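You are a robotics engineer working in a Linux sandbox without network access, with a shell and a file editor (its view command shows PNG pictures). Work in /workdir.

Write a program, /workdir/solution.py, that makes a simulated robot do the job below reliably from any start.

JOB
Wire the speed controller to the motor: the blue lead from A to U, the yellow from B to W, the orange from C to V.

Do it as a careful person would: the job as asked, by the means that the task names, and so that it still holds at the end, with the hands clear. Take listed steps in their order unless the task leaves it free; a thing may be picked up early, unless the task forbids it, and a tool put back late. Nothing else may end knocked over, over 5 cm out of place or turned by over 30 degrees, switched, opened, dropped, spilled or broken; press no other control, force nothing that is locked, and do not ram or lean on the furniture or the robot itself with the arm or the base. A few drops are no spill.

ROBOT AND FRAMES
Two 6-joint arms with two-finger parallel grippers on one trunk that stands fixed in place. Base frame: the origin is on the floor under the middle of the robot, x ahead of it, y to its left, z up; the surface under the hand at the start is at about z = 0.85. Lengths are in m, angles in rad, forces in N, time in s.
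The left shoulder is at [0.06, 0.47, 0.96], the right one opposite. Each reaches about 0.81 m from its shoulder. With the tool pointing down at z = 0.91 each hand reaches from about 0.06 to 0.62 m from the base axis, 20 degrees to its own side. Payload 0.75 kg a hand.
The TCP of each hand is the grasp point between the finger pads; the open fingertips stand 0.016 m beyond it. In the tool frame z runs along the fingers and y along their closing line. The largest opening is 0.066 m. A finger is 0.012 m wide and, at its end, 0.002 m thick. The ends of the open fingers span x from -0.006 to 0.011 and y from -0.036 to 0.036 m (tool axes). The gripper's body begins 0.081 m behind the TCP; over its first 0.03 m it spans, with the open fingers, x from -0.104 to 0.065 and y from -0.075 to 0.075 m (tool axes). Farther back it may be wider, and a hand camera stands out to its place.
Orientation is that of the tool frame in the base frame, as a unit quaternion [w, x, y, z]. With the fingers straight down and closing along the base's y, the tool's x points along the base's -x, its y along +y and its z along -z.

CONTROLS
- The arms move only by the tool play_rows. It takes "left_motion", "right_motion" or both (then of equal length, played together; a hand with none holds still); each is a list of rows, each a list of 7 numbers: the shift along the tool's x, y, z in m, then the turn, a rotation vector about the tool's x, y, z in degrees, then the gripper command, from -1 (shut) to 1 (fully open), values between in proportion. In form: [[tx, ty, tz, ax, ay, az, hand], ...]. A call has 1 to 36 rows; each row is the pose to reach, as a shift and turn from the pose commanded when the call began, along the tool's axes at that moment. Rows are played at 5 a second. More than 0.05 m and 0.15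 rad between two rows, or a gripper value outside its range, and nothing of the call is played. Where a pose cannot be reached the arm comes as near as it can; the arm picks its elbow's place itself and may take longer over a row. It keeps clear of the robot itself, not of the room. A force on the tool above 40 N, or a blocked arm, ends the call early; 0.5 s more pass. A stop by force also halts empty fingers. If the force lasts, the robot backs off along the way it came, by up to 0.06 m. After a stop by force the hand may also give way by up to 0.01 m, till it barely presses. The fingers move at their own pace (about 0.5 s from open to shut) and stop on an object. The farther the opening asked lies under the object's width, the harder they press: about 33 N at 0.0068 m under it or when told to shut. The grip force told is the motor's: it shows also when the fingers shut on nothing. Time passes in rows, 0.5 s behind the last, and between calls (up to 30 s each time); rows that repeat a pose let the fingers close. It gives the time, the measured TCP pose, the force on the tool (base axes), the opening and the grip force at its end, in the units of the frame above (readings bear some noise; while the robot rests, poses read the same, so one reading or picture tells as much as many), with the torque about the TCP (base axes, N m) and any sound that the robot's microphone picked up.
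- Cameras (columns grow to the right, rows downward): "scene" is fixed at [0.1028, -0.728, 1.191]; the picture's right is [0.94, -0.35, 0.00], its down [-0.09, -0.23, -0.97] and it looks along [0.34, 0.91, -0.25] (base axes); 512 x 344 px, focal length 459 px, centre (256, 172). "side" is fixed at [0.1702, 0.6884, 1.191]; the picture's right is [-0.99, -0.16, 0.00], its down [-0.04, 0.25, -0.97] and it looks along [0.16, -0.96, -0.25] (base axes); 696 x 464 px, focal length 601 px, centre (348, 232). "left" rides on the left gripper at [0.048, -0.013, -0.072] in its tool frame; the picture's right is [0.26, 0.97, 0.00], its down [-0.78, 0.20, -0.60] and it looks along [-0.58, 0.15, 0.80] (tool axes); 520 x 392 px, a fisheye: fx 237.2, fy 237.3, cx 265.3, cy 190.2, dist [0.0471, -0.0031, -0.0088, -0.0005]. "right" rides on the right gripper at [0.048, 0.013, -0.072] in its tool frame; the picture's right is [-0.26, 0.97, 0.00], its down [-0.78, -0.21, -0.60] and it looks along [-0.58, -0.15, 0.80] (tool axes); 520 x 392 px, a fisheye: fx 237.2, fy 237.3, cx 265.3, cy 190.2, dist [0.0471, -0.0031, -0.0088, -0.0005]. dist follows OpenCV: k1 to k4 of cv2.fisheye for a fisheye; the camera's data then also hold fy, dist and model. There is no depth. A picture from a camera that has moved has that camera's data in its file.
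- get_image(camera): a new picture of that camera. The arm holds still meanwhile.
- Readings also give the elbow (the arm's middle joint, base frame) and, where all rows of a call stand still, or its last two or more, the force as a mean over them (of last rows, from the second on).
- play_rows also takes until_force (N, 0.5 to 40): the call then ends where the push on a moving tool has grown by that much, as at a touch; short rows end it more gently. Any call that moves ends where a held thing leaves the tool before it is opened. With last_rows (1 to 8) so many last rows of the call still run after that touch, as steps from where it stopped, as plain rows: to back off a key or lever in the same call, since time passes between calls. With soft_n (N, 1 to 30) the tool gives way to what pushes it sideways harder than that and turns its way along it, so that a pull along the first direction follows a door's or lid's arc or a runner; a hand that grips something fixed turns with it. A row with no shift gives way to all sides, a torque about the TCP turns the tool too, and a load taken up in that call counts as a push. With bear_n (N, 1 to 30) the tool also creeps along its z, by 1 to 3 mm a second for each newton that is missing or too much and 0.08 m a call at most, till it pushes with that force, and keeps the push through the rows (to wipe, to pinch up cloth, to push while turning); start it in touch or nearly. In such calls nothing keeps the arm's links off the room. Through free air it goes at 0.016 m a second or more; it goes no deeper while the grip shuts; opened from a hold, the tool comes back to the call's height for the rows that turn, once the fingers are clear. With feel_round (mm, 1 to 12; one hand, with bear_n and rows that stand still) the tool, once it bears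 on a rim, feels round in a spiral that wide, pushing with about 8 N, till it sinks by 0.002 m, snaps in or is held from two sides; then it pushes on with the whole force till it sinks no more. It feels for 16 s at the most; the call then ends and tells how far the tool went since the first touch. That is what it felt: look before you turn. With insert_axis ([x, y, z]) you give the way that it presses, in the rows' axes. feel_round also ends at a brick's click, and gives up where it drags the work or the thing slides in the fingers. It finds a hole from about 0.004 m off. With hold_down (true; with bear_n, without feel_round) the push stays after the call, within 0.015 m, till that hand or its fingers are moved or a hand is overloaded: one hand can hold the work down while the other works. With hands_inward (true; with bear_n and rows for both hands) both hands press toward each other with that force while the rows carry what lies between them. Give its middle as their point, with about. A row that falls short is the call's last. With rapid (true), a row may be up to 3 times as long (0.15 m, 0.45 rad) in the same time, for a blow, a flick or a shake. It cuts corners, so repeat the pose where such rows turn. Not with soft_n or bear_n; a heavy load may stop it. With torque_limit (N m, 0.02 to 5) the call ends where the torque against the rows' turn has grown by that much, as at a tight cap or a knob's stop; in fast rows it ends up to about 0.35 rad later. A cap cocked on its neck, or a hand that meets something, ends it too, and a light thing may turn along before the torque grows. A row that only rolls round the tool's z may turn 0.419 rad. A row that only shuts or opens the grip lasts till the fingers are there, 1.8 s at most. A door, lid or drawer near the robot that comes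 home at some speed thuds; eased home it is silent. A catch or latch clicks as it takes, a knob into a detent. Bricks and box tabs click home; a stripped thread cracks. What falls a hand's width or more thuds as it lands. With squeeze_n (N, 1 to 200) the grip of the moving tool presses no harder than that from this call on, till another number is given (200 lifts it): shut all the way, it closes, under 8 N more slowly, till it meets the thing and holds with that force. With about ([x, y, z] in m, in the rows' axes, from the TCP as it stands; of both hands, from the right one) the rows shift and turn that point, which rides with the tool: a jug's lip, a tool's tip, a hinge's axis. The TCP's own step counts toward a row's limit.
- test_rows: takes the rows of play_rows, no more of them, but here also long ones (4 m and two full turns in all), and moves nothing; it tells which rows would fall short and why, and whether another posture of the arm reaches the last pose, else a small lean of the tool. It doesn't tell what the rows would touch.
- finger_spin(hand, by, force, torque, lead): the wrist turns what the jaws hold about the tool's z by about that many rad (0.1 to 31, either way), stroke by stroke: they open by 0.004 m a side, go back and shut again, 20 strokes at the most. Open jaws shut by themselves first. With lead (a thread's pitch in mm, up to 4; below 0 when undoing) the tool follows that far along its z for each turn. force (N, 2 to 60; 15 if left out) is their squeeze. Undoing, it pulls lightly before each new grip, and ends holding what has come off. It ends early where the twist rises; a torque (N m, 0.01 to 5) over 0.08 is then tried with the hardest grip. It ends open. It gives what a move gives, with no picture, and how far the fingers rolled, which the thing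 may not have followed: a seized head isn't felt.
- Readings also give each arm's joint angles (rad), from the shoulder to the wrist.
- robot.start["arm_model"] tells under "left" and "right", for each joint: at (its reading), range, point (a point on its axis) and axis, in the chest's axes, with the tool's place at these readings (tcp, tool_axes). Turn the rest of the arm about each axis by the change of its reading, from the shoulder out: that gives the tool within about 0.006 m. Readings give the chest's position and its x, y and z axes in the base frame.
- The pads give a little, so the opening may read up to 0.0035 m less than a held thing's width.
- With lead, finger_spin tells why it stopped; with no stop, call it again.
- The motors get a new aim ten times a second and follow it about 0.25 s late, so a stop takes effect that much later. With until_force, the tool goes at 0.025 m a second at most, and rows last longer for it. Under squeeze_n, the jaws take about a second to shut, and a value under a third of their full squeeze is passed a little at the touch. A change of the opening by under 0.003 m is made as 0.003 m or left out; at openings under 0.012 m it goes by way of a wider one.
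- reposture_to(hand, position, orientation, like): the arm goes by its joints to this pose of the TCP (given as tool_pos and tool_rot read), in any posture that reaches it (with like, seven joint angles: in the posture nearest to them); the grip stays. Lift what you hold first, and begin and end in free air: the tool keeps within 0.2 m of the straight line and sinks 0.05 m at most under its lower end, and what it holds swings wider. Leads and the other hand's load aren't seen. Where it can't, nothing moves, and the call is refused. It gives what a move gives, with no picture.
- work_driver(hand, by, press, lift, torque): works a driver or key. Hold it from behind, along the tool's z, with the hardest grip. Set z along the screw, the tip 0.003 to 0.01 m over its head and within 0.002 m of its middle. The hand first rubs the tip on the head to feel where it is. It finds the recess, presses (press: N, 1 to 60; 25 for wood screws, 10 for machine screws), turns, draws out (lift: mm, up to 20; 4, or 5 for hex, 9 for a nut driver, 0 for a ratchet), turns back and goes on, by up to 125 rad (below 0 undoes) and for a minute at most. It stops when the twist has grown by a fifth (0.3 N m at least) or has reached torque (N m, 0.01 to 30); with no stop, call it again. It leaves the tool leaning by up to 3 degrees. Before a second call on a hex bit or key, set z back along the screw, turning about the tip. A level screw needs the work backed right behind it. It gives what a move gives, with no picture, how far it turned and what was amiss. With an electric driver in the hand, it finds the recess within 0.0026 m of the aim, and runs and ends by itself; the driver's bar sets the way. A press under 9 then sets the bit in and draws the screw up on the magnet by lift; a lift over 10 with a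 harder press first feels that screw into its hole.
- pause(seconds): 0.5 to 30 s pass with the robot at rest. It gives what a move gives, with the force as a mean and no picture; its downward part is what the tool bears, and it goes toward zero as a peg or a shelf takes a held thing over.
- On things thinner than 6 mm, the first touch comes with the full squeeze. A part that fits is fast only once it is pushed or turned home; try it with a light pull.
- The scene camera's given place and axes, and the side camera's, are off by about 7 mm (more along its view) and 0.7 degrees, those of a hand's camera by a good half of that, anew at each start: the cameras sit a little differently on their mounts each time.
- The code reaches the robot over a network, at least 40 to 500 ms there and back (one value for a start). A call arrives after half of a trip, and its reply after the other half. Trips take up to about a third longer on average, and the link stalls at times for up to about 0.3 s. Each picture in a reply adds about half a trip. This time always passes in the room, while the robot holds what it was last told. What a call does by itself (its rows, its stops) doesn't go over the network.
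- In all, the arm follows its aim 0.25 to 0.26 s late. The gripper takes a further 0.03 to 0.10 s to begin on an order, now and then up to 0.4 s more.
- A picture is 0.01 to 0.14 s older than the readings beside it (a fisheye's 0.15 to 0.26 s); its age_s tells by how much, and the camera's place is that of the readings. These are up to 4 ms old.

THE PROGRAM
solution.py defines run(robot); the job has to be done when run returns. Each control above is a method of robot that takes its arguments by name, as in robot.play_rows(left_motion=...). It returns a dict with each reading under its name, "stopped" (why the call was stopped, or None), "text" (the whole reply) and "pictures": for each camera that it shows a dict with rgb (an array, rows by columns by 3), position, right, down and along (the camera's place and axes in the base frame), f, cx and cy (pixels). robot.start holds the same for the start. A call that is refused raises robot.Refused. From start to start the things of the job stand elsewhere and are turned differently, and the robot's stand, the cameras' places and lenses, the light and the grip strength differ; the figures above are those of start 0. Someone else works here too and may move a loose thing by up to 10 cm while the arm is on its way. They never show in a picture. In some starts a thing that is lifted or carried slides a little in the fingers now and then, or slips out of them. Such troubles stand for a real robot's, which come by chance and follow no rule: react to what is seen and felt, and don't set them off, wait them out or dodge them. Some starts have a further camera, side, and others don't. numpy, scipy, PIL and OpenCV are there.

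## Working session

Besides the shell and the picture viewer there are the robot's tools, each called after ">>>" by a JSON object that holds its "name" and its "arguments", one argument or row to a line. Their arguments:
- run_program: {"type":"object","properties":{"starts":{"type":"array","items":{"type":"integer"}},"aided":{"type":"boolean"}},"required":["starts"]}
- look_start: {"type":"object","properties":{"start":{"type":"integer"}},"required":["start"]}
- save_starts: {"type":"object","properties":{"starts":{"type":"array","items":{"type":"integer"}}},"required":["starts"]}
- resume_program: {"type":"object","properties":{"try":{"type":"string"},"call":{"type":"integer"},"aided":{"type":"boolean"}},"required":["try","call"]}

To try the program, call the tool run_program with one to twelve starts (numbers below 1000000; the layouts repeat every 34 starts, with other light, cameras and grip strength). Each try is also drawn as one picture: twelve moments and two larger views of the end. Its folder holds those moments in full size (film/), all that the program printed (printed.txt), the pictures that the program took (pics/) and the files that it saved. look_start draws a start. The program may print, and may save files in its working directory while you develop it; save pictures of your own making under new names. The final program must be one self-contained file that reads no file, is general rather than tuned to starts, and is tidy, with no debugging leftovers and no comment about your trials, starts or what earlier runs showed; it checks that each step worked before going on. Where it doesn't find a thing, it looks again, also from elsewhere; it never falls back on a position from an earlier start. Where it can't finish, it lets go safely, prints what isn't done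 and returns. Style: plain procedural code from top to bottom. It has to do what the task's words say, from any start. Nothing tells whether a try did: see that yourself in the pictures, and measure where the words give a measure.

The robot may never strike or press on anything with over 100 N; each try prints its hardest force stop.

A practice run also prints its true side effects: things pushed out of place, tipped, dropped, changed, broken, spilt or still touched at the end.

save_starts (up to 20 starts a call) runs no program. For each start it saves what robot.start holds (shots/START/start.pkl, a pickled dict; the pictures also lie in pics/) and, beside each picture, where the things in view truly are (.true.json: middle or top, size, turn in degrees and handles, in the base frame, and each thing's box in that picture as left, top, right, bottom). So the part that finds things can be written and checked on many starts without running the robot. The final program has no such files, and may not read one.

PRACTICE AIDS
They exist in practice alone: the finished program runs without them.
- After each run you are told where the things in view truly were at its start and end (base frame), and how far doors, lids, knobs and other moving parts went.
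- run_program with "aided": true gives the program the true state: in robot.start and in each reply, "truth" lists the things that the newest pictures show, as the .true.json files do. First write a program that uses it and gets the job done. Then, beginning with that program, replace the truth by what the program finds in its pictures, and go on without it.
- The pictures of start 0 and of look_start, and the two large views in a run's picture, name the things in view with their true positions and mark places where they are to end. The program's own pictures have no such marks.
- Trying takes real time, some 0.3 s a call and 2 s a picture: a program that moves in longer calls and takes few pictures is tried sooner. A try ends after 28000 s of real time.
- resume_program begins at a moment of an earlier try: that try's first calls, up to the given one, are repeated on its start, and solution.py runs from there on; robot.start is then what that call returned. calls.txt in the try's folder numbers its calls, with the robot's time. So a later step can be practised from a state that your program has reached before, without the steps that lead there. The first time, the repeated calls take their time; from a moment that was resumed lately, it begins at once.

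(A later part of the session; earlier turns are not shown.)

>>> {"name": "run_program", "arguments": {
  "starts": [20,25,12,15,16,5,22,2],
  "aided": true
}}

```text
start 20: the program ran to its end; ended at 667 s after 346 calls; force stops 0; side effects: none; picture: runs/019_start20/film.png
truly, at the start (base frame, m): yellow lead middle [0.241, 0.105, 0.853]; yellow plug middle [0.303, 0.173, 0.856], turned -74.0 degrees; yellow plug middle [0.33, 0.081, 0.856], turned -74.0 degrees; orange lead middle [0.257, -0.058, 0.853]; orange plug middle [0.327, 0.001, 0.856], turned -81.0 degrees; orange plug middle [0.342, -0.094, 0.856], turned -81.0 degrees; blue lead middle [0.24, -0.191, 0.853]; blue plug middle [0.314, -0.136, 0.856], turned -85.0 degrees; blue plug middle [0.323, -0.232, 0.856], turned -85.0 degrees; motor test stand middle [0.434, -0.047, 0.883], turned -90.0 degrees; receiver switch middle [0.513, -0.096, 0.873], slid to 0.0 (shut 0.0, open 0.01); servo arm middle [0.577, -0.182, 0.899], turned to -0.0 degrees (shut -50.0, open 50.0); servo test board middle [0.545, -0.14, 0.872], turned -84.0 degrees; cover screw middle [0.487, 0.337, 0.854], turned 3.0 degrees; cover screw middle [0.499, 0.338, 0.854], turned 3.0 degrees; cover screw middle [0.523, 0.339, 0.854], turned 3.0 degrees
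truly, at the end (base frame, m): yellow lead middle [0.339, -0.064, 0.876]; yellow plug middle [0.393, 0.039, 0.882], turned -90.0 degrees; yellow plug middle [0.39, -0.169, 0.882], turned -91.0 degrees; orange lead middle [0.318, -0.064, 0.876]; orange plug middle [0.393, 0.003, 0.882], turned -90.0 degrees; orange plug middle [0.391, -0.133, 0.882], turned -91.0 degrees; blue lead middle [0.327, -0.011, 0.869]; blue plug middle [0.393, 0.075, 0.882], turned -90.0 degrees; blue plug middle [0.392, -0.097, 0.882], turned -91.0 degrees; cover screw middle [0.523, 0.339, 0.854], turned 3.0 degrees; spares tray middle [0.54, 0.365, 0.857], turned -87.0 degrees; new battery plug middle [0.576, 0.398, 0.856], turned -90.0 degrees; servo arm middle [0.577, -0.182, 0.899], turned to -0.0 degrees (shut -50.0, open 50.0); new charge port middle [0.587, 0.337, 0.86], turned -87.0 degrees; servo test board middle [0.545, -0.14, 0.872], turned -84.0 degrees; receiver switch middle [0.513, -0.096, 0.873], slid to 0.0 (shut 0.0, open 0.01)
truly, parts that move: receiver switch slides from 0 (shut) to 10 (open) mm: 0 at the start, 0 to 0 on the way, 0 at the end; servo arm turns from -50 (shut) to 50 (open) degrees: -0 at the start, -0 to -0 on the way, -0 at the end; tester button slides from 0 (shut) to 3 (open) mm: -0 at the start, -0 to -0 on the way, -0 at the end
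All three leads are plugged in.

start 25: the program ran to its end; ended at 1005 s after 500 calls; force stops 0; side effects: none; picture: runs/019_start25/film.png
truly, at the start (base frame, m): yellow lead middle [0.334, 0.207, 0.853]; yellow plug middle [0.392, 0.279, 0.856], turned -71.0 degrees; yellow plug middle [0.424, 0.189, 0.856], turned -70.0 degrees; orange lead middle [0.348, 0.04, 0.853]; orange plug middle [0.407, 0.11, 0.856], turned -72.0 degrees; orange plug middle [0.437, 0.02, 0.856], turned -70.0 degrees; blue lead middle [0.346, -0.033, 0.854]; blue plug middle [0.439, -0.037, 0.856], turned -124.0 degrees; blue plug middle [0.385, -0.117, 0.856], turned -124.0 degrees; motor test stand middle [0.535, 0.048, 0.883], turned -89.0 degrees; receiver switch middle [0.613, 0.004, 0.873], slid to 0.0 (shut 0.0, open 0.01); servo test board middle [0.645, -0.04, 0.872], turned -84.0 degrees; servo arm middle [0.677, -0.082, 0.899], turned to -0.0 degrees (shut -50.0, open 50.0)
truly, at the end (base frame, m): yellow lead middle [0.376, 0.038, 0.881]; yellow plug middle [0.438, 0.138, 0.882], turned -95.0 degrees; yellow plug middle [0.421, -0.07, 0.882], turned -95.0 degrees; orange lead middle [0.361, 0.039, 0.88]; orange plug middle [0.435, 0.102, 0.882], turned 85.0 degrees; orange plug middle [0.387, 0.031, 0.856], turned 81.0 degrees; blue lead middle [0.38, 0.082, 0.88]; blue plug middle [0.442, 0.173, 0.882], turned -94.0 degrees; blue plug middle [0.427, 0.002, 0.882], turned -94.0 degrees; motor test stand middle [0.473, 0.048, 0.883], turned -95.0 degrees; receiver switch middle [0.613, 0.004, 0.873], slid to 0.0 (shut 0.0, open 0.01); servo test board middle [0.645, -0.04, 0.872], turned -84.0 degrees; servo arm middle [0.677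, -0.082, 0.899], turned to -0.0 degrees (shut -50.0, open 50.0)
truly, parts that move: receiver switch slides from 0 (shut) to 10 (open) mm: 0 at the start, 0 to 0 on the way, 0 at the end; servo arm turns from -50 (shut) to 50 (open) degrees: -0 at the start, -0 to -0 on the way, -0 at the end; tester button slides from 0 (shut) to 3 (open) mm: -0 at the start, -0 to -0 on the way, -0 at the end
CRASH

start 12: the program ran to its end; ended at 697 s after 362 calls; force stops 0; side effects: none; picture: runs/019_start12/film.png
truly, at the start (base frame, m): yellow lead middle [0.294, 0.245, 0.852]; yellow plug middle [0.379, 0.28, 0.856], turned -99.0 degrees; yellow plug middle [0.364, 0.185, 0.856], turned -99.0 degrees; orange lead middle [0.358, 0.051, 0.853]; orange plug middle [0.421, 0.119, 0.856], turned -74.0 degrees; orange plug middle [0.447, 0.027, 0.856], turned -74.0 degrees; blue lead middle [0.341, -0.068, 0.853]; blue plug middle [0.413, -0.011, 0.856], turned -83.0 degrees; blue plug middle [0.425, -0.106, 0.856], turned -83.0 degrees; motor test stand middle [0.537, 0.085, 0.883], turned -90.0 degrees; receiver switch middle [0.613, 0.004, 0.873], slid to 0.0 (shut 0.0, open 0.01); servo test board middle [0.645, -0.04, 0.872], turned -84.0 degrees
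truly, at the end (base frame, m): yellow lead middle [0.445, 0.067, 0.876]; yellow plug middle [0.497, 0.171, 0.882], turned -90.0 degrees; yellow plug middle [0.495, -0.037, 0.882], turned -91.0 degrees; orange lead middle [0.428, 0.081, 0.876]; orange plug middle [0.497, 0.135, 0.882], turned -90.0 degrees; orange plug middle [0.496, -0.001, 0.882], turned -91.0 degrees; blue lead middle [0.436, 0.113, 0.865]; blue plug middle [0.497, 0.207, 0.882], turned -90.0 degrees; blue plug middle [0.496, 0.035, 0.882], turned -90.0 degrees; motor test stand middle [0.538, 0.085, 0.883], turned -90.0 degrees; cover screw middle [0.599, 0.438, 0.854], turned 3.0 degrees; cover screw middle [0.611, 0.438, 0.854], turned 3.0 degrees; cover screw middle [0.623, 0.439, 0.854], turned 3.0 degrees; spares tray middle [0.64, 0.465, 0.857], turned -87.0 degrees; new battery lead middle [0.648, 0.482, 0.854]; new charge port middle [0.687, 0.437, 0.86], turned -87.0 degrees
truly, parts that move: receiver switch slides from 0 (shut) to 10 (open) mm: 0 at the start, 0 to 0 on the way, 0 at the end; servo arm turns from -50 (shut) to 50 (open) degrees: -0 at the start, -0 to -0 on the way, -0 at the end; tester button slides from 0 (shut) to 3 (open) mm: -0 at the start, -0 to -0 on the way, -0 at the end
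All three leads are plugged in.

start 15: the program ran to its end; ended at 1002 s after 494 calls; force stops 0; side effects: mt orange v is still touched; picture: runs/019_start15/film.png
truly, at the start (base frame, m): yellow lead middle [0.289, 0.19, 0.854]; yellow plug middle [0.364, 0.244, 0.856], turned -84.0 degrees; yellow plug middle [0.372, 0.148, 0.856], turned -87.0 degrees; orange lead middle [0.313, 0.163, 0.853]; orange plug middle [0.39, 0.214, 0.856], turned -88.0 degrees; orange plug middle [0.393, 0.118, 0.856], turned -89.0 degrees; blue lead middle [0.3, -0.009, 0.853]; blue plug middle [0.386, 0.025, 0.856], turned -99.0 degrees; blue plug middle [0.37, -0.069, 0.856], turned -99.0 degrees; motor test stand middle [0.484, 0.13, 0.883], turned -90.0 degrees; receiver switch middle [0.563, 0.054, 0.873], slid to 0.0 (shut 0.0, open 0.01); servo test board middle [0.595, 0.01, 0.872], turned -84.0 degrees; servo arm middle [0.627, -0.032, 0.899], turned to -0.0 degrees (shut -50.0, open 50.0); cover screw middle [0.549, 0.488, 0.854], turned 3.0 degrees; cover screw middle [0.561, 0.488, 0.854], turned 3.0 degrees; cover screw middle [0.573, 0.489, 0.854], turned 3.0 degrees
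truly, at the end (base frame, m): yellow lead middle [0.429, 0.06, 0.872]; yellow plug middle [0.458, 0.171, 0.882], turned -78.0 degrees; yellow plug middle [0.499, -0.033, 0.882], turned -79.0 degrees; orange lead middle [0.36, 0.103, 0.872]; orange plug middle [0.465, 0.136, 0.882], turned -78.0 degrees; orange plug middle [0.346, 0.049, 0.858], turned -79.0 degrees; blue lead middle [0.236, 0.02, 0.851]; blue plug middle [0.299, 0.075, 0.856], turned -91.0 degrees; blue plug middle [0.328, -0.032, 0.856], turned -98.0 degrees; motor test stand middle [0.516, 0.095, 0.883], turned -78.0 degrees; receiver switch middle [0.58, 0.052, 0.873], slid to 0.0 (shut 0.0, open 0.01); servo test board middle [0.616, 0.012, 0.872], turned -78.0 degrees; servo arm middle [0.651, -0.027, 0.899], turned to 0.0 degrees (shut -50.0, open 50.0); tester button middle [0.717, 0.113, 0.89], slid to -0.0 (shut 0.0, open 0.003); battery tester middle [0.75, 0.15, 0.872], turned -94.0 degrees; spare battery pack middle [0.77, -0.037, 0.864], turned -87.0 degrees
truly, parts that move: receiver switch slides from 0 (shut) to 10 (open) mm: 0 at the start, 0 to 0 on the way, 0 at the end; servo arm turns from -50 (shut) to 50 (open) degrees: -0 at the start, -0 to -0 on the way, 0 at the end; tester button slides from 0 (shut) to 3 (open) mm: -0 at the start, -0 to -0 on the way, -0 at the end
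CRASH

start 16: the program ran to its end; ended at 758 s after 420 calls; force stops 0; side effects: none; picture: runs/019_start16/film.png
truly, at the start (base frame, m): yellow lead middle [0.332, 0.097, 0.853]; yellow plug middle [0.388, 0.171, 0.856], turned -68.0 degrees; yellow plug middle [0.423, 0.081, 0.856], turned -69.0 degrees; orange lead middle [0.375, 0.168, 0.853]; orange plug middle [0.45, 0.222, 0.856], turned -86.0 degrees; orange plug middle [0.457, 0.126, 0.856], turned -86.0 degrees; blue lead middle [0.354, -0.064, 0.853]; blue plug middle [0.431, -0.013, 0.856], turned -88.0 degrees; blue plug middle [0.435, -0.109, 0.856], turned -88.0 degrees; motor test stand middle [0.534, 0.092, 0.883], turned -90.0 degrees; receiver switch middle [0.613, 0.004, 0.873], slid to 0.0 (shut 0.0, open 0.01); servo test board middle [0.645, -0.04, 0.872], turned -84.0 degrees; servo arm middle [0.677, -0.082, 0.899], turned to -0.0 degrees (shut -50.0, open 50.0)
truly, at the end (base frame, m): yellow lead middle [0.443, 0.075, 0.87]; yellow plug middle [0.492, 0.178, 0.882], turned -89.0 degrees; yellow plug middle [0.492, -0.029, 0.882], turned -91.0 degrees; orange lead middle [0.418, 0.075, 0.873]; orange plug middle [0.492, 0.142, 0.882], turned -90.0 degrees; orange plug middle [0.491, 0.006, 0.882], turned -90.0 degrees; blue lead middle [0.374, 0.003, 0.857]; blue plug middle [0.471, 0.04, 0.858], turned -96.0 degrees; blue plug middle [0.421, -0.086, 0.856], turned -123.0 degrees; motor test stand middle [0.534, 0.092, 0.883], turned -90.0 degrees; spares tray middle [0.64, 0.465, 0.857], turned -87.0 degrees; new battery lead middle [0.648, 0.482, 0.854]; new charge port middle [0.687, 0.437, 0.86], turned -87.0 degrees
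truly, parts that move: receiver switch slides from 0 (shut) to 10 (open) mm: 0 at the start, 0 to 0 on the way, 0 at the end; servo arm turns from -50 (shut) to 50 (open) degrees: -0 at the start, -0 to -0 on the way, -0 at the end; tester button slides from 0 (shut) to 3 (open) mm: -0 at the start, -0 to -0 on the way, -0 at the end
Not done: blue in A, blue in U

start 5: the program ran to its end; ended at 679 s after 341 calls; force stops 0; side effects: none; picture: runs/019_start5/film.png
truly, at the start (base frame, m): yellow lead middle [0.468, 0.265, 0.853]; yellow plug middle [0.519, 0.342, 0.856], turned -65.0 degrees; yellow plug middle [0.559, 0.255, 0.856], turned -65.0 degrees; orange lead middle [0.345, 0.047, 0.853]; orange plug middle [0.404, 0.118, 0.856], turned -71.0 degrees; orange plug middle [0.435, 0.027, 0.856], turned -71.0 degrees; blue lead middle [0.285, -0.072, 0.852]; blue plug middle [0.363, -0.022, 0.856], turned -89.0 degrees; blue plug middle [0.365, -0.118, 0.856], turned -89.0 degrees; motor test stand middle [0.533, 0.055, 0.883], turned -93.0 degrees; receiver switch middle [0.613, 0.004, 0.873], slid to 0.0 (shut 0.0, open 0.01); cover screw middle [0.599, 0.438, 0.854], turned 3.0 degrees; cover screw middle [0.611, 0.438, 0.854], turned 3.0 degrees; cover screw middle [0.623, 0.439, 0.854], turned 3.0 degrees; servo test board middle [0.645, -0.04, 0.872], turned -84.0 degrees; servo arm middle [0.677, -0.082, 0.899], turned to -0.0 degrees (shut -50.0, open 50.0)
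truly, at the end (base frame, m): yellow lead middle [0.438, 0.043, 0.877]; yellow plug middle [0.496, 0.143, 0.882], turned -92.0 degrees; yellow plug middle [0.485, -0.064, 0.882], turned -94.0 degrees; orange lead middle [0.416, 0.044, 0.876]; orange plug middle [0.494, 0.107, 0.882], turned -93.0 degrees; orange plug middle [0.486, -0.028, 0.882], turned -93.0 degrees; blue lead middle [0.427, 0.097, 0.871]; blue plug middle [0.498, 0.179, 0.882], turned -93.0 degrees; blue plug middle [0.489, 0.008, 0.882], turned -93.0 degrees; cover screw middle [0.599, 0.438, 0.854], turned 3.0 degrees; cover screw middle [0.611, 0.438, 0.854], turned 3.0 degrees; motor test stand middle [0.533, 0.055, 0.883], turned -93.0 degrees; cover screw middle [0.623, 0.439, 0.854], turned 3.0 degrees; spares tray middle [0.64, 0.465, 0.857], turned -87.0 degrees; new battery lead middle [0.648, 0.482, 0.854]; new charge port middle [0.687, 0.437, 0.86], turned -87.0 degrees
truly, parts that move: receiver switch slides from 0 (shut) to 10 (open) mm: 0 at the start, 0 to 0 on the way, 0 at the end; servo arm turns from -50 (shut) to 50 (open) degrees: -0 at the start, -0 to -0 on the way, -0 at the end; tester button slides from 0 (shut) to 3 (open) mm: -0 at the start, -0 to -0 on the way, -0 at the end
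All three leads are plugged in.

start 22: the program ran to its end; ended at 1004 s after 545 calls; force stops 0; side effects: none; picture: runs/019_start22/film.png
truly, at the start (base frame, m): yellow lead middle [0.233, 0.089, 0.854]; yellow plug middle [0.312, 0.135, 0.856], turned -90.0 degrees; yellow plug middle [0.313, 0.043, 0.856], turned -91.0 degrees; orange lead middle [0.26, 0.116, 0.853]; orange plug middle [0.335, 0.17, 0.856], turned -85.0 degrees; orange plug middle [0.343, 0.074, 0.856], turned -86.0 degrees; blue lead middle [0.243, -0.106, 0.853]; blue plug middle [0.32, -0.055, 0.856], turned -88.0 degrees; blue plug middle [0.324, -0.151, 0.856], turned -88.0 degrees; motor test stand middle [0.438, 0.074, 0.883], turned -89.0 degrees; receiver switch middle [0.513, -0.046, 0.873], slid to 0.0 (shut 0.0, open 0.01); servo test board middle [0.545, -0.09, 0.872], turned -84.0 degrees; servo arm middle [0.577, -0.132, 0.899], turned to -0.0 degrees (shut -50.0, open 50.0); cover screw middle [0.488, 0.387, 0.854], turned 3.0 degrees; cover screw middle [0.499, 0.388, 0.854], turned 3.0 degrees; cover screw middle [0.511, 0.388, 0.854], turned 3.0 degrees
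truly, at the end (base frame, m): yellow lead middle [0.36, 0.132, 0.888]; yellow plug middle [0.393, 0.16, 0.882], turned -88.0 degrees; yellow plug middle [0.308, 0.069, 0.859], turned 178.0 degrees; orange lead middle [0.285, 0.092, 0.866]; orange plug middle [0.392, 0.125, 0.882], turned -90.0 degrees; orange plug middle [0.32, 0.03, 0.856], turned -82.0 degrees; blue lead middle [0.336, 0.108, 0.866]; blue plug middle [0.392, 0.196, 0.882], turned -89.0 degrees; blue plug middle [0.396, 0.024, 0.882], turned -89.0 degrees; motor test stand middle [0.437, 0.075, 0.883], turned -89.0 degrees; receiver switch middle [0.513, -0.046, 0.873], slid to 0.0 (shut 0.0, open 0.01); servo test board middle [0.545, -0.09, 0.872], turned -84.0 degrees; servo arm middle [0.577, -0.132, 0.899], turned to -0.0 degrees (shut -50.0, open 50.0); cover screw middle [0.488, 0.387, 0.854], turned 3.0 degrees; cover screw middle [0.499, 0.388, 0.854], turned 3.0 degrees; cover screw middle [0.511, 0.388, 0.854], turned 3.0 degrees
truly, parts that move: receiver switch slides from 0 (shut) to 10 (open) mm: 0 at the start, 0 to 0 on the way, 0 at the end; servo arm turns from -50 (shut) to 50 (open) degrees: -0 at the start, -0 to -0 on the way, -0 at the end; tester button slides from 0 (shut) to 3 (open) mm: -0 at the start, -0 to -0 on the way, -0 at the end
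CRASH

start 2: the program ran to its end; ended at 1001 s after 495 calls; force stops 1, the hardest at 40 N; side effects: none; picture: runs/019_start2/film.png
truly, at the start (base frame, m): yellow lead middle [0.348, 0.212, 0.853]; yellow plug middle [0.408, 0.281, 0.856], turned -73.0 degrees; yellow plug middle [0.437, 0.189, 0.856], turned -73.0 degrees; orange lead middle [0.333, 0.087, 0.853]; orange plug middle [0.407, 0.142, 0.856], turned -85.0 degrees; orange plug middle [0.416, 0.047, 0.856], turned -85.0 degrees; blue lead middle [0.362, -0.056, 0.853]; blue plug middle [0.439, -0.004, 0.856], turned -87.0 degrees; blue plug middle [0.444, -0.1, 0.856], turned -87.0 degrees; motor test stand middle [0.529, 0.078, 0.883], turned -92.0 degrees; receiver switch middle [0.613, 0.004, 0.873], slid to 0.0 (shut 0.0, open 0.01); servo test board middle [0.645, -0.04, 0.872], turned -84.0 degrees; servo arm middle [0.677, -0.082, 0.899], turned to -0.0 degrees (shut -50.0, open 50.0)
truly, at the end (base frame, m): yellow lead middle [0.456, 0.05, 0.873]; yellow plug middle [0.497, 0.157, 0.882], turned -84.0 degrees; yellow plug middle [0.516, -0.05, 0.882], turned -85.0 degrees; orange lead middle [0.36, 0.08, 0.867]; orange plug middle [0.407, 0.0, 0.856], turned -170.0 degrees; orange plug middle [0.378, 0.045, 0.858], turned -100.0 degrees; blue lead middle [0.438, 0.102, 0.867]; blue plug middle [0.494, 0.193, 0.882], turned -84.0 degrees; blue plug middle [0.509, 0.022, 0.882], turned -85.0 degrees; motor test stand middle [0.546, 0.075, 0.883], turned -85.0 degrees; spares tray middle [0.64, 0.465, 0.857], turned -87.0 degrees; new charge port middle [0.687, 0.437, 0.86], turned -87.0 degrees; receiver switch middle [0.613, 0.004, 0.873], slid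 to 0.0 (shut 0.0, open 0.01)
truly, parts that move: receiver switch slides from 0 (shut) to 10 (open) mm: 0 at the start, 0 to 0 on the way, 0 at the end; servo arm turns from -50 (shut) to 50 (open) degrees: -0 at the start, -0 to -0 on the way, -0 at the end; tester button slides from 0 (shut) to 3 (open) mm: -0 at the start, -0 to -0 on the way, -0 at the end
CRASH
```

```bash
cd /workdir; python3 br.py 019 | sed -E 's/\{refind failed ([0-9.]+) [0-9.]+\}/{rf \1}/g' | cut -c1-1700
```

```text
019_start2 |p8 r(-43,-76,5) >(-124,10) |p15 r(-60,-159,-10) U ~+3 |p26 l(-143,25,59) A ~+4 |p36 yellow (-90,203,7 21d) (-57,110,5 21d) EXTRA VIEWS 4 {DRAW OUT (-57,110,5 21d)} {shut on 0.0018} |p43  CHANGED {'U'} blue (-4,161,6 8d) EXTRA VIEWS 6 l(-4,161,8) {!! play_rows stopped in row 4 (left hand): the force on the tool passed its limit at 40 N } {move failed left (-4,116,38 -165d) straddle} {PICK FAILED} |p50  {'U': np.float64(0.002054162727867126)} {RESEAT U} PUSHFAIL0 |p56  CHANGED {'U'} l(-108,90,9) >(-138,10) |p62 l(-127,144,28) B ~+4 |p72 l(-129,-15,-45) >(-85,-79) |p79 r(-88,-81,-33) W ~PUSHFAIL2 ~~PUSHFAIL2 ~PUSHFAIL2 ~PUSHFAIL2 ~>(-88,-81) {NOT SEATED} |p106 r(-85,-79,-25) W ~+5 |p117 orange (-92,58,6 9d) (-72,-35,8 10d) EXTRA VIEWS 6 r(-72,-35,10) V ~PUSHFAIL2 ~PUSHFAIL2 ~PUSHFAIL2 ~PUSHFAIL2 ~{!! play_rows stopped in row 5 (right hand): the arm was blocked (hand on something outside} PUSHFAIL6 ~PUSHFAIL6 >(-108,-26) {NOT SEATED} |p148 orange (-158,-9,7 155d) (-117,-66,6 -85d) EXTRA VIEWS 6 l(-117,-66,-85) Traceback (most recent call last): TimeoutError END 1001s real 2255 cpu 101
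019_start5 |p8 r(-123,-86,4) >(-116,-9) |p15 r(-116,-188,-33) U ~+4 |p26 l(-89,41,31) A ~+3 |p36 yellow (9,291,6 28d) (54,205,5 28d) EXTRA VIEWS 4 l(54,205,28) >(-124,1) |p44 l(-137,123,37) B ~+3 |p55 r(-117,-24,-35) W ~PUSHFAIL2 ~+3 |p70 orange (-89,61,6 29d) (-57,-30,7 24d) EXTRA VIEWS 6 {DRAW OUT (-57,-30,7 24d)} {shut on 0.0013} |p79 orange (-92,58,6 20d) (-91,-50,7 11d) EXTRA VIEWS 6 l(-92,58,20) C ~+4 |p94 r(-88,-64,-34) V ~~+3 |p107 END 679s real 1457 cpu 74
019_start12 |p8 r(-80,-96,7) >(-114,-10) |p15 r(-68,-193,-19) U ~+3 |p26 l(-98,20,20) A ~+4 |p36 l(-134,98,-9) >(-137,1) |p42 l(-146,145,35) B ~+3 |p53 l(-131,-22,-51) >(-122,-49) |p60 r(-124,-61,-34) W ~+3 |p71 {DRAW OUT (-59,-36,7 -59d)} {shut on 0.0015} |p76 l(-115,46,-59) >(-125,0) |p82 l(-133,97,74) C ~+3 |p92 l(-121,-29,-56) >(-136,-20) |p99 r(-140,-32,-36) V ~+4 |p111 END 697s real 1579 cpu 64
019_start15 |p8 r(-54,-107,-10) >(-94,-47) |p14 r(-93,-51,17) >(-93,-49) |p20 r(-93,-50,19) >(-134,-50) |p26 r(-135,-52,3) >(-133,-50) |p32 r(-137,-51,5) >(-135,-50) |p39 r(-139,-52,1) >(-136,-50) |p46 r(-142,-52,1) >(-137,-50) |p53 r(-140,-52,3) >(-134,-50) |p59 r(-139,-55,-0) >(-133,-50) |p65 r(-138,-53,0) >(-136,-50) |p72 l(-72,18,4) >(-79,-60) |p79 l(-83,110,35) B ~+4 |p89 r(-77,-66,-40) W {move failed left (47,-11,177 113d) press_stand} {press False [ 1.2 -0.8 -0.2] [-148.6 203.1 198.4]} >(-75,-61) {NOT SEATED} |p97 r(-74,-54,-20) W ~+2 |p107 {DRAW OUT (-49,-11,6 3d)} {shut on 0.0017} |p113 l(-55,82,-2) C ~+4 |p124 r(-89,-27,-26) V {unreg l 0.38/29 s0} ~{!! play_rows stopped in row 5 (right hand): the arm was blocked (hand on something outside} PUSHFAIL5 ~PUSHFAIL5 {unreg r 0.26/145 s3} ~{!! play_rows stopped in row 7 (right hand): the arm was blocked; the commanded pose is now} PUSHFAIL6 {unreg r 0.26/145 s44}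 {unreg r 0.42/101 s15} ~PUSHFAIL3 >(-123,-15) {NOT SEATED} {STAND JUMP [ 20.9 -38.1 59. ]} |p149 l(-155,27,-71) >(-136,-10) Traceback (most recent call last): TimeoutError END 1002s real 1900 cpu 89
019_start16 |p8 r(-62,-106,2) >(-67,-50) |p15 r(-67,-55,25) >(-67,-51) |p22 r(-67,-55,26) >(-64,-49) |p28 r(-64,-56,20) >(-64,-49) |p34 r(-64,-58,20) >(-64,-50) |p41 r(-67,-57,24) >(-67,-51) |p48 r(-70,-61,22) >(-66,-50) |p55 r(-68,-57,28) >(-68,-52) |p62 r(-70,-57,23) >(-64,-49) |p69 r(-67,-57,25) >(-135,-0) |p76 l(-106,81,23) {unreg l 0.23/44 s2} {unreg l 0.33/33 s0} B {unreg r 0.30/153 s15} ~+3 |p87 r(-63,-35,-11) W ~+5 |p99 {DRAW OUT (-36,34,8 5d)} {shut on 0.0016} |p104 l(-94,24,-12) >(-127,-10) |p110 l(-90,96,11) C {unreg r 0.30/153 s2} ~+5 |p121 r(-112,-37,-35) V ~+4 |p132 END 758s real 1485 cpu 78
019_start20 |p8 r(-76,-91,5) >(-96,-9) |p15 r(-85,-164,-26) U ~+4 |p26 l(-71,26,13) A ~+3 |p36 l(-65,130,17) >(-129,-2) |p43 l(-141,121,37) B {unreg r 0.29/78 s23} ~+3 |p53 r(-118,-20,-34) W ~PUSHFAIL2 ~+4 |p68 orange (-66,48,6 10d) (-51,-45,7 11d) EXTRA VIEWS 6 {DRAW OUT (-66,48,6 10d)} {shut on 0.0019} |p77 {DRAW OUT (-51,-45,7 10d)} {shut on 0.005} |p83 l(-114,43,15) C ~+4 |p95 r(-91,-69,-37) V ~+3 |p106 END 666s real 1451 cpu 69
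019_start22 |p8 r(-78,-127,-0) >(-64,-60) |p15 r(-65,-67,22) >(-105,29) |p23 r(-103,-162,-37) {unreg r 0.33/27 s0} U ~+3 |p34 l(-109,41,39) A ~+4 |p44 yellow (-95,64,5 1d) (-83,-29,7 -1d) EXTRA VIEWS 6 l(-95,64,1) B ~PUSHFAIL2 ~+4 |p61 r(-84,-34,-31) {move failed right (-131,-6,93 149d) straddle} {move failed right (-113,-106,327 -174d) withdraw} {PICK FAILED} |p63 r(-82,-33,-29) {move failed right (-133,-5,95 151d) straddle} {move failed right (-116,-108,327 -173d) withdraw} {PICK FAILED} |p65 {DRAW OUT (-84,-34,6 -31d)} {shut on 0.0023} |p70 r(-113,-21,-41) W {move failed left (47,-11,177 113d) press_stand} {press False [ 1.2 -0.6 0.1] [-92.6 264.2 198.5]} >(-117,-23) {NOT SEATED} |p79 r(-117,-23,-29) W {move failed left (47,-11,177 113d) press_stand} {press False [ 1.5 -0.9 0.9] [-91.8 266.4 197.6]} >(-115,-19) {NOT SEATED} |p88 r(-117,-21,-24) W {move failed left (47,-11,177 113d) press_stand} {press False [ 1.5 -0.4 0.7] [-91.3 266.1 197.1]} >(-122,-20) {NOT SEATED} |p98 r(-124,-23,-23) W {move failed left (47,-11,177 113d) press_stand} {press False [ 0.3 -0.9 0.6] [-90.4 266.4 196.9]} >(-120,-20) {NOT SEATED} |p107 r(-122,-23,-21) W {move failed left (47,-11,177 113d) press_stand} {press False [ 1.5 -0.1 0.6] [-90.1 266.7 196.9]} >(-118,-18) {NOT SEATED} |p116 r(-119,-22,-19) W {move failed left (47,-11,177 113d) press_stand} {press False [ 1.7 -0.7 0.5] [-89.8 267.1 196.9]} >(-118,-22) {NOT SEATED} |p124 orange (-89,95,7 32d) (-80,-35,7 14d) EXTRA VIEWS 6 l(-89,95,32) C ~PUSHFAIL6 ~~PUSHFAIL6 ~+5 |p148  CHANGED {'C'} {'C': np.float64(0.003853968051932277)} {RESEAT C} PUSHFAIL6 |p154  {'C': np.float64(0.002474288858788365)} {RESEAT C} PUSHFAIL6 |p160  {'C': np.float
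019_start25 |p8 r(-58,-89,-34) >(-112,4) |p14 r(-111,-165,-32) U ~+4 |p24 l(-113,14,35) {rf 0.003} {shut on 0.0051} {PICK FAILED} |p29 l(-95,20,33) {rf 0.003} {rf 0.003} {PICK FAILED} |p37 {DRAW OUT (-85,28,6 29d)} {shut on 0.0024} |p43 l(-99,15,22) A ~+3 |p55 l(-78,142,18) >(-122,20) |p61 l(-127,182,34) B ~+3 |p71 r(-119,-7,-45) W {unreg l 0.10/41 s3} ~+3 |p83 orange (-44,142,5 24d) (-87,36,6 -103d) EXTRA VIEWS 6 {DRAW OUT (-44,142,5 24d)} {rf 0.003} {shut on 0.002} |p94 orange (-52,139,5 26d) (-67,93,6 -52d) EXTRA VIEWS 6 {DRAW OUT (-52,139,5 26d)} {shut on 0.0018} |p105 orange (-67,133,6 22d) (-71,89,6 -43d) EXTRA VIEWS 6 l(-71,89,-43) >(-124,11) |p116 {DRAW OUT (-97,118,6 67d)} {shut on 0.002} |p121 l(-161,2,-159) >(-136,-39) |p130 l(-123,74,111) C ~+4 |p141 l(-125,-26,-91) {rf 0.004} {rf 0.003} {shut on 0.0015} {PICK FAILED} |p146 l(-30,-5,-57) {unreg l 0.34/97 s19} >(-108,-39) {unreg l 0.13/98 s17} {STAND JUMP [ -62.9 6.2 -104.7]} |p153 orange (-57,-20,5 -2d) EXTRA VIEWS 6 {DRAW OUT (-57,-20,5 -2d)} {rf 0.003} {shut on 0.0} Traceback (most recent call last): TimeoutError END 1004s real 2093 cpu 118
```

```bash
cd /workdir && wc -l src/*.py && cat src/a_geometry.py src/b_pictures.py src/c_stand.py
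```

```text
   89 src/a_geometry.py
  139 src/b_pictures.py
  124 src/c_stand.py
   82 src/d_plugs.py
  252 src/e_arms.py
  141 src/f_looking.py
  142 src/g_planning.py
  280 src/h_handling.py
  167 src/i_wiring.py
 1416 total
from itertools import product

import cv2
import numpy as np
from scipy.ndimage import map_coordinates
from scipy.spatial.transform import Rotation

LEADS = {"blue": "AU", "yellow": "BW", "orange": "CV"}
BENCH, SPAN = 0.85, 0.19
X, Y, Z = np.eye(3)


# ------------------------------------------------------------------ geometry

def frame(position=(0, 0, 0), rotation=np.eye(3)):
    T = np.eye(4)
    T[:3, :3], T[:3, 3] = rotation, position
    return T


def turn(vector):
    return cv2.Rodrigues(np.array(vector, float))[0]


def turn_vector(R):
    return Rotation.from_matrix(R).as_rotvec()


def inverse(T):
    return frame(-T[:3, :3].T @ T[:3, 3], T[:3, :3].T)


def carry(T, points):
    return np.asarray(points, float) @ T[:3, :3].T + T[:3, 3]


def nudged(T, x):
    """T shifted by x[:3] and turned by x[3:], both along its own axes."""
    return T @ frame(x[:3], turn(x[3:]))


def shifted(T, shift):
    return frame(T[:3, 3] + shift, T[:3, :3])


def offset(T, goal):
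    """The nudge that takes T to goal."""
    D = inverse(T) @ goal
    return np.r_[D[:3, 3], turn_vector(D[:3, :3])]


def heading(T):
    return np.arctan2(T[1, 0], T[0, 0])


def apart(a, b):
    """The distance between two frames' origins."""
    return np.linalg.norm(a[:3, 3] - b[:3, 3])


def unit(v):
    v = np.asarray(v, float)
    return v / (np.linalg.norm(v, axis=-1, keepdims=True) + 1e-12)


def between(a, b, count, start=0.0, stop=1.0):
    return np.asarray(a) + np.linspace(start, stop, count)[:, None] * np.subtract(b, a)


def slopes(function, x):
    here = function(x)
    return np.stack([(function(x + 1e-5 * e) - here) / 1e-5 for e in np.eye(len(x))], 1)


def least_squares(residuals, x, prior, scale, rounds=3):
    """Robust Gauss-Newton under a zero-mean prior covariance; gives x and its covariance."""
    information = np.linalg.inv(prior)
    for _ in range(rounds):
        r, J = residuals(x), slopes(residuals, x)
        weight = (1 + (r / scale) ** 2) ** -1.5
        H = J.T @ (J * weight[:, None]) + information
        x = x - np.linalg.solve(H, J.T @ (weight * r) + information @ x)
    return x, np.linalg.inv(H)


def variances(*spreads):
    return np.diag(np.square(np.hstack(spreads)))


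# ------------------------------------------------------------------ pictures

HUES = {"blue": (200, 240), "yellow": (37, 66), "orange": (13, 33), "red": (-20, 12)}
CONTRASTS = {"blue": (-1, 0, 1), "yellow": (0.5, 0.5, -1), "orange": (1, 0, -1), "red": (1, -1, 0)}
PURITY = {"blue": 0.3, "yellow": 0.42, "orange": 0.42}

# Outline of one finger in the tool frame, y counted outward from the pad.
TIP_BACK, TIP_FRONT = np.array([0.0051, 0.0006, 0.0218]), np.array([-0.0042, -0.0001, 0.0193])
ROOT_FRONT, KNUCKLE = np.array([-0.0319, 0.0077, -0.055]), np.array([0.0149, 0.0237, -0.0293])
FINGER_BULGE = KNUCKLE + np.array([[0.004, 0, -0.002], [0.01, 0.004, -0.008], [0.02, 0.05, -0.02],
                                   [0, 0.07, -0.06], [-0.03, 0.03, -0.085]])
FINGER_OUTLINES = ([ROOT_FRONT, TIP_FRONT, TIP_BACK, KNUCKLE, *FINGER_BULGE],
                   [ROOT_FRONT, TIP_FRONT, TIP_BACK, (0.018, 0.006, -0.05)])


def blur(image, sigma):
    return cv2.GaussianBlur(image.astype(np.float32), (0, 0), sigma)


def ramp(value, low, high):
    return np.clip((value - low) / (high - low), 0, 1).astype(np.float32)


def disc(size):
    return cv2.getStructuringElement(cv2.MORPH_ELLIPSE, (size, size))


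def sample(field, pixels, outside=0.0):
    return map_coordinates(field, [pixels[..., 1], pixels[..., 0]], order=1, cval=outside)


def camera_pose(picture):
    axes = np.array([picture["right"], picture["down"], picture["along"]]).T
    return frame(picture["position"], Rotation.from_matrix(axes).as_matrix())


def project(view, points):
    """Fisheye pixels of points that are given in the camera's frame."""
    x, y, z = points[..., 0], points[..., 1], points[..., 2]
    r = np.hypot(x, y) + 1e-12
    angle, k = np.arctan2(r, z), view["dist"]
    s = np.minimum(angle * angle, 2)
    scale = angle * (1 + s * (k[0] + s * (k[1] + s * (k[2] + s * k[3])))) / r
    return np.stack([view["cx"] + view["f"] * x * scale, view["cy"] + view["fy"] * y * scale], -1)


def prepare(picture, gains):
    """A picture together with the colour maps that the searches use."""
    view = dict(picture)
    rgb = blur(picture["rgb"], 0.6) * np.float32(gains) / 255
    hue, saturation, value = cv2.split(cv2.cvtColor(rgb, cv2.COLOR_RGB2HSV))
    hue, dim, maps = (hue + 60) % 360 - 60, ramp(value, 0.1, 0.2), {}
    for name, (low, high) in HUES.items():
        tinted = ramp(hue, low - 3, low + 3) * ramp(-hue, -high - 3, -high + 3)
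        lit = tinted * ramp(saturation, 0.45, 0.6) * (dim if name == "red" else ramp(value, 0.28, 0.48))
        shaded = tinted * ramp(saturation, 0.62, 0.72) * dim
        gleaming = tinted * ramp(saturation, 0.2, 0.3) * ramp(value, 0.7, 0.85) * cv2.dilate(lit, disc(5))
        view[name] = maps[name] = np.maximum.reduce([lit, shaded, gleaming])
    for colour in LEADS:
        # Where another lead crosses this one, it goes on underneath.
        others = cv2.dilate(np.maximum.reduce([maps[other] for other in LEADS if other != colour]), disc(5))
        view[colour] = np.maximum(maps[colour], np.minimum(others, cv2.morphologyEx(maps[colour], cv2.MORPH_CLOSE, disc(17))))
    view["pale"] = ramp(rgb.min(2), 0.2, 0.36) * ramp(rgb[..., 0] - rgb[..., 2], -0.12, -0.04) * ramp(-saturation, -0.62, -0.5)
    view["colour"], view["hidden"] = rgb, np.zeros(hue.shape, np.float32)
    return view


def unmasked(view):
    return dict(view, hidden=0 * view["hidden"])


def finger_points(points, side, opening):
    return (np.asarray(points, float) + opening / 2 * Y) * (1, side, 1)


def outline_mask(view, T, corners):
    """The pixels inside a ring of corners that T takes into the camera's frame."""
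    path = np.vstack([between(a, b, 12) for a, b in zip(corners, np.roll(corners, -1, 0))])
    mask = np.zeros(view["hidden"].shape, np.uint8)
    return cv2.fillPoly(mask, [np.round(project(view, carry(T, path))).astype(np.int32)], 1)


def hand_mask(view, mount, opening):
    """The pixels that show the hand itself or lie outside the lens."""
    rows, columns = np.indices(view["hidden"].shape)
    mask = np.hypot(columns - view["cx"], rows - view["cy"]) > 1.07 * view["f"]
    for side in (-1, 1):
        for outline in FINGER_OUTLINES:
            mask |= outline_mask(view, inverse(mount), finger_points(outline, side, opening)) > 0
    return mask.astype(np.float32)


def match_edges(view, T, points, along, outward, field, reach, least):
    """Rows (point, normal, pixel) for the edge points at which the field falls outward within reach."""
    pixels = project(view, carry(T, points))
    normals = unit(project(view, carry(T, points + 1e-4 * along)) - pixels)[:, ::-1] * (1, -1)
    normals *= np.sign(((project(view, carry(T, points + 1e-4 * outward)) - pixels) * normals).sum(1))[:, None]
    steps = np.arange(-reach - 1.25, reach + 1.3, 0.25)
    profile = sample(field, pixels[:, None] + steps[None, :, None] * normals[:, None])
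    fall, steps = profile[:, :-10] - profile[:, 10:], steps[5:-5]
    best = np.argmax(fall * (1 - 0.3 * (steps / reach) ** 2), 1)
    peak = fall[np.arange(len(best)), best]
    weight = np.maximum(fall - 0.6 * peak[:, None], 0) * (np.abs(steps - steps[best, None]) < 2.1) + 1e-12
    found = pixels + (weight @ steps / weight.sum(1))[:, None] * normals
    good = (peak > least) & (best > 0) & (best < len(steps) - 1)
    for step in (-2.5, 2.5):
        good &= sample(view["hidden"], found + step * normals, 1.0) < 0.1
    return np.hstack([points, normals, found])[good]


def misfit(view, T, rows):
    return ((project(view, carry(T, rows[:, :3])) - rows[:, 5:7]) * rows[:, 3:5]).sum(1)


def match_fingers(view, mount, reach):
    """Rows that tie the fingers' outlines to a picture with a light background."""
    darkness = -np.log(view["colour"].max(2) + 0.12) if reach > 5 else -view["colour"].max(2)
    rows = []
    for side in (-1, 1):
        knuckle, back, front, root = finger_points([KNUCKLE, TIP_BACK, TIP_FRONT, ROOT_FRONT], side, view["opening"])
        edges = [(knuckle, back, between(knuckle, back, 14, 0.2, 0.93), X)]
        if side * mount[1, 3] < 0 or view["opening"] > 0.05:
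            edges += [(back, front, between(back, front, 4, 0.25, 0.75), Z - side * Y),
                      (front, root, between(front, root, 16, 0.06, 0.95), -side * Y)]
        for a, b, points, outward in edges:
            rows.append(match_edges(view, inverse(mount), points, unit(b - a), outward, darkness, reach, 0.1))
    return np.vstack(rows)


def fit_mount(views, mount):
    """Where the camera sits on the hand, and the share of outline points that agree."""
    x = np.zeros(6)
    for reach in (22, 14, 8, 4, 3):
        matches = [match_fingers(view, nudged(mount, x), reach) for view in views]
        residuals = lambda x: np.hstack([misfit(v, inverse(nudged(mount, x)), m) for v, m in zip(views, matches)]) / 0.5
        x, _ = least_squares(residuals, x, variances([0.004] * 3, [0.007] * 3), reach / 1.5)
    return nudged(mount, x), (np.abs(residuals(x)) < 2).sum() / (55 * len(views))


# ------------------------------------------------------------------ the test stand
# Its frame: origin on the bench under the middle of the socket faces, x into them, y to the left, z up.

SOCKETS = {name: np.array([0, y, 0.032]) for name, y in zip("ABCUVW", (0.122, 0.086, 0.05, -0.05, -0.086, -0.122))}
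INNER, OUTER, FOOT, TOP, BLOCK_DEPTH = 0.0308, 0.1412, 0.0141, 0.058, 0.0225
LABEL_LOW, LABEL_HIGH = 0.0416, 0.0563

# Straight edges: the two ends, the outward side, and the mix of red, green and blue that falls there.
STAND_EDGES = [
    ((0, INNER, LABEL_LOW), (0, OUTER, LABEL_LOW), -Z, (0, 1, 0)),
    ((0, INNER, LABEL_HIGH), (0, OUTER, LABEL_HIGH), Z, (0, 1, 0)),
    ((0.022, INNER, TOP), (0.022, OUTER, TOP), X, (0, 1, 0)),
    ((0, INNER, FOOT), (0, OUTER, FOOT), -Z, CONTRASTS["red"]),
    ((0, INNER, FOOT), (0, INNER, LABEL_LOW), -Y, CONTRASTS["red"]),
    ((0, OUTER, FOOT), (0, OUTER, LABEL_LOW), Y, CONTRASTS["red"]),
    ((0, -INNER, FOOT), (0, -OUTER, FOOT), -Z, (1, 0, 0)),
    ((BLOCK_DEPTH, -INNER, TOP), (BLOCK_DEPTH, -OUTER, TOP), X, (1, 0, 0)),
    ((0, -INNER, FOOT), (0, -INNER, TOP), Y, (1, 0, 0)),
    ((0, -OUTER, FOOT), (0, -OUTER, TOP), -Y, (1, 0, 0))]


def stand_patches():
    """Points on and round the stand, each with how much red and how much pale speak for it there."""
    rows = [(*centre, -2, -2) for centre in SOCKETS.values()]
    for y in np.arange(0.036, 0.14, 0.009):
        rows += [(0, y, 0.019, 1, -1), (0, y, 0.024, 1, -1), (0, y, 0.039, 0.5, -0.5), (0, -y, 0.019, -1, 1),
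                 (0, -y, 0.024, -1, 1), (0, -y, 0.040, -1, 1), (0.034, -y, TOP, -0.5, -0.5)]
        for side in (-y, y):
            rows += [(0, side, 0.046, -1, 1), (0, side, 0.054, -1, 1), (0.01, side, TOP, -1, 1),
                     (0, side, 0.008, -1, -1), (-0.012, side, 0, -1, -1)]
    for z in np.arange(0.016, 0.054, 0.005):
        rows += [(0, y, z, -1, -1) for y in (-0.152, -0.145, -0.018, 0.018, 0.145, 0.152)]
    return np.array(rows)


STAND_PATCHES = stand_patches()


def patch_values(view, field, poses, points):
    """The field at these points for each of many poses, nought where they are hidden."""
    poses, points = poses.astype(np.float32), points.astype(np.float32)
    pixels = project(view, points @ poses[:, :3, :3].transpose(0, 2, 1) + poses[:, None, :3, 3])
    return cv2.remap(field * (1 - view["hidden"]), pixels.astype(np.float32), None, cv2.INTER_LINEAR)


def stand_scores(view, poses, smooth):
    """How well the stand's colours fit at each pose in the camera: 1 for a perfect view of all of it."""
    fields = {3: blur(view["red"], smooth), 4: blur(view["pale"], smooth)}
    total = sum(patch_values(view, field, poses, STAND_PATCHES[:, :3]) @ STAND_PATCHES[:, k] for k, field in fields.items())
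    return total / np.maximum(STAND_PATCHES[:, 3:], 0).sum()


def frames(x):
    poses = np.tile(np.eye(4), (len(x), 1, 1))
    poses[:, :3, 3], poses[:, :3, :3] = x[:, :3], Rotation.from_rotvec(x[:, 3:]).as_matrix()
    return poses


def search(score, prior, counts):
    """The nudge with the best score(nudges, smooth), by random search in a shrinking cloud."""
    random, root = np.random.default_rng(0), np.linalg.cholesky(prior)
    seeds = np.zeros((1, 6))
    for count, size, smooth in zip(counts, (1.3, 0.4, 0.25, 0.12, 0.06), (3, 2.5, 2, 1.5, 1)):
        z = np.vstack([seeds, seeds[random.integers(len(seeds), size=count)] + size * random.normal(size=(count, 6))])
        scores = score(z @ root.T, smooth)
        order = np.argsort(0.004 * (z ** 2).sum(1) - scores)
        seeds = z[order[:15]]
    return root @ seeds[0], scores[order[0]]


def match_socket(view, T, centre, reach):
    """The pixel at which a socket shows, searched within reach (m) on its face, or None."""
    cell, half = 0.00025, 30
    span = half + int(reach / cell)
    across, up = np.meshgrid(*[np.arange(-span, span + 1) * cell] * 2)
    pixels = project(view, carry(T, centre + np.stack([0 * up, across, up], -1)))
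    shown, patch = sample(view["hidden"], pixels, 1.0) < 0.1, sample(view["colour"][..., 0], pixels)
    radius = np.hypot(across, up)[span - half:span + half + 1, span - half:span + half + 1]
    pattern = np.select([radius < 0.0022, radius < 0.0032, radius < 0.0041, radius < 0.0062], [0.05, 0.85, 0.1, 0.45], 1.0)
    pixel_size, mask = np.linalg.norm(carry(T, centre)) / view["f"] / cell, np.float32(radius < 0.0075)
    best, found = 0.6, None
    for soft in (0.8, 1.4):
        scores = cv2.matchTemplate(patch, blur(pattern, soft * pixel_size), cv2.TM_CCOEFF_NORMED, mask=mask)
        scores = np.nan_to_num(scores, posinf=0, neginf=0)
        row, column = np.unravel_index(scores.argmax(), scores.shape)
        inside = 0 < min(row, column) and max(row, column) < len(scores) - 1
        whole = shown[row:row + 2 * half + 1, column:column + 2 * half + 1][radius < 0.0062].mean() > 0.97
        if inside and whole and scores[row, column] > best:
            fine = [(a - c) / (2 * (a - 2 * b + c) - 1e-9) for a, b, c in
                    (scores[row, column - 1:column + 2], scores[row - 1:row + 2, column])]
            spot = centre + cell * np.array([0, column + fine[0] + half - span, row + fine[1] + half - span])
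            best, found = scores[row, column], project(view, carry(T, spot))
    return found


def match_stand(view, T, reach, taken):
    """Rows that tie the stand's edges and free sockets to the picture, and how many might have."""
    eye, rows, possible = inverse(T)[:3, 3], [np.zeros((0, 7))], 0
    for a, b, outward, mix in STAND_EDGES:
        if outward[1] and (eye - a) @ outward > -0.003 or outward[0] and eye[2] < TOP + 0.03:
            continue
        count = int(np.linalg.norm(np.subtract(b, a)) / 0.005)
        points = between(a, b, count, 0.6 / count, 1 - 0.6 / count)
        possible += (sample(view["hidden"], project(view, carry(T, points)), 1.0) < 0.1).sum()
        field = view["colour"] @ np.float32(mix)
        rows.append(match_edges(view, T, points, unit(np.subtract(b, a)), outward, field, reach, 0.06))
    for name, centre in SOCKETS.items():
        pixel = None if name in taken else match_socket(view, T, centre, 0.0007 * reach + 0.0005)
        if pixel is not None:
            rows.append([[*centre, 2.5, 0, *pixel], [*centre, 0, 2.5, *pixel]])
    return np.vstack(rows), possible


def fit_stand(view, guess, prior, x, taken):
    """Refines the nudge x of the stand's guessed pose in the camera.

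    Gives it with its covariance, the number of points that agree and the number that might have."""
    for reach in (7, 4, 2.5, 2):
        rows, possible = match_stand(view, nudged(guess, x), reach, taken)
        residuals = lambda x: misfit(view, nudged(guess, x), rows) / 0.7
        x, covariance = least_squares(residuals, x, prior, reach / 1.4)
    return x, covariance, (np.abs(residuals(x)) < 1.5).sum(), possible
```

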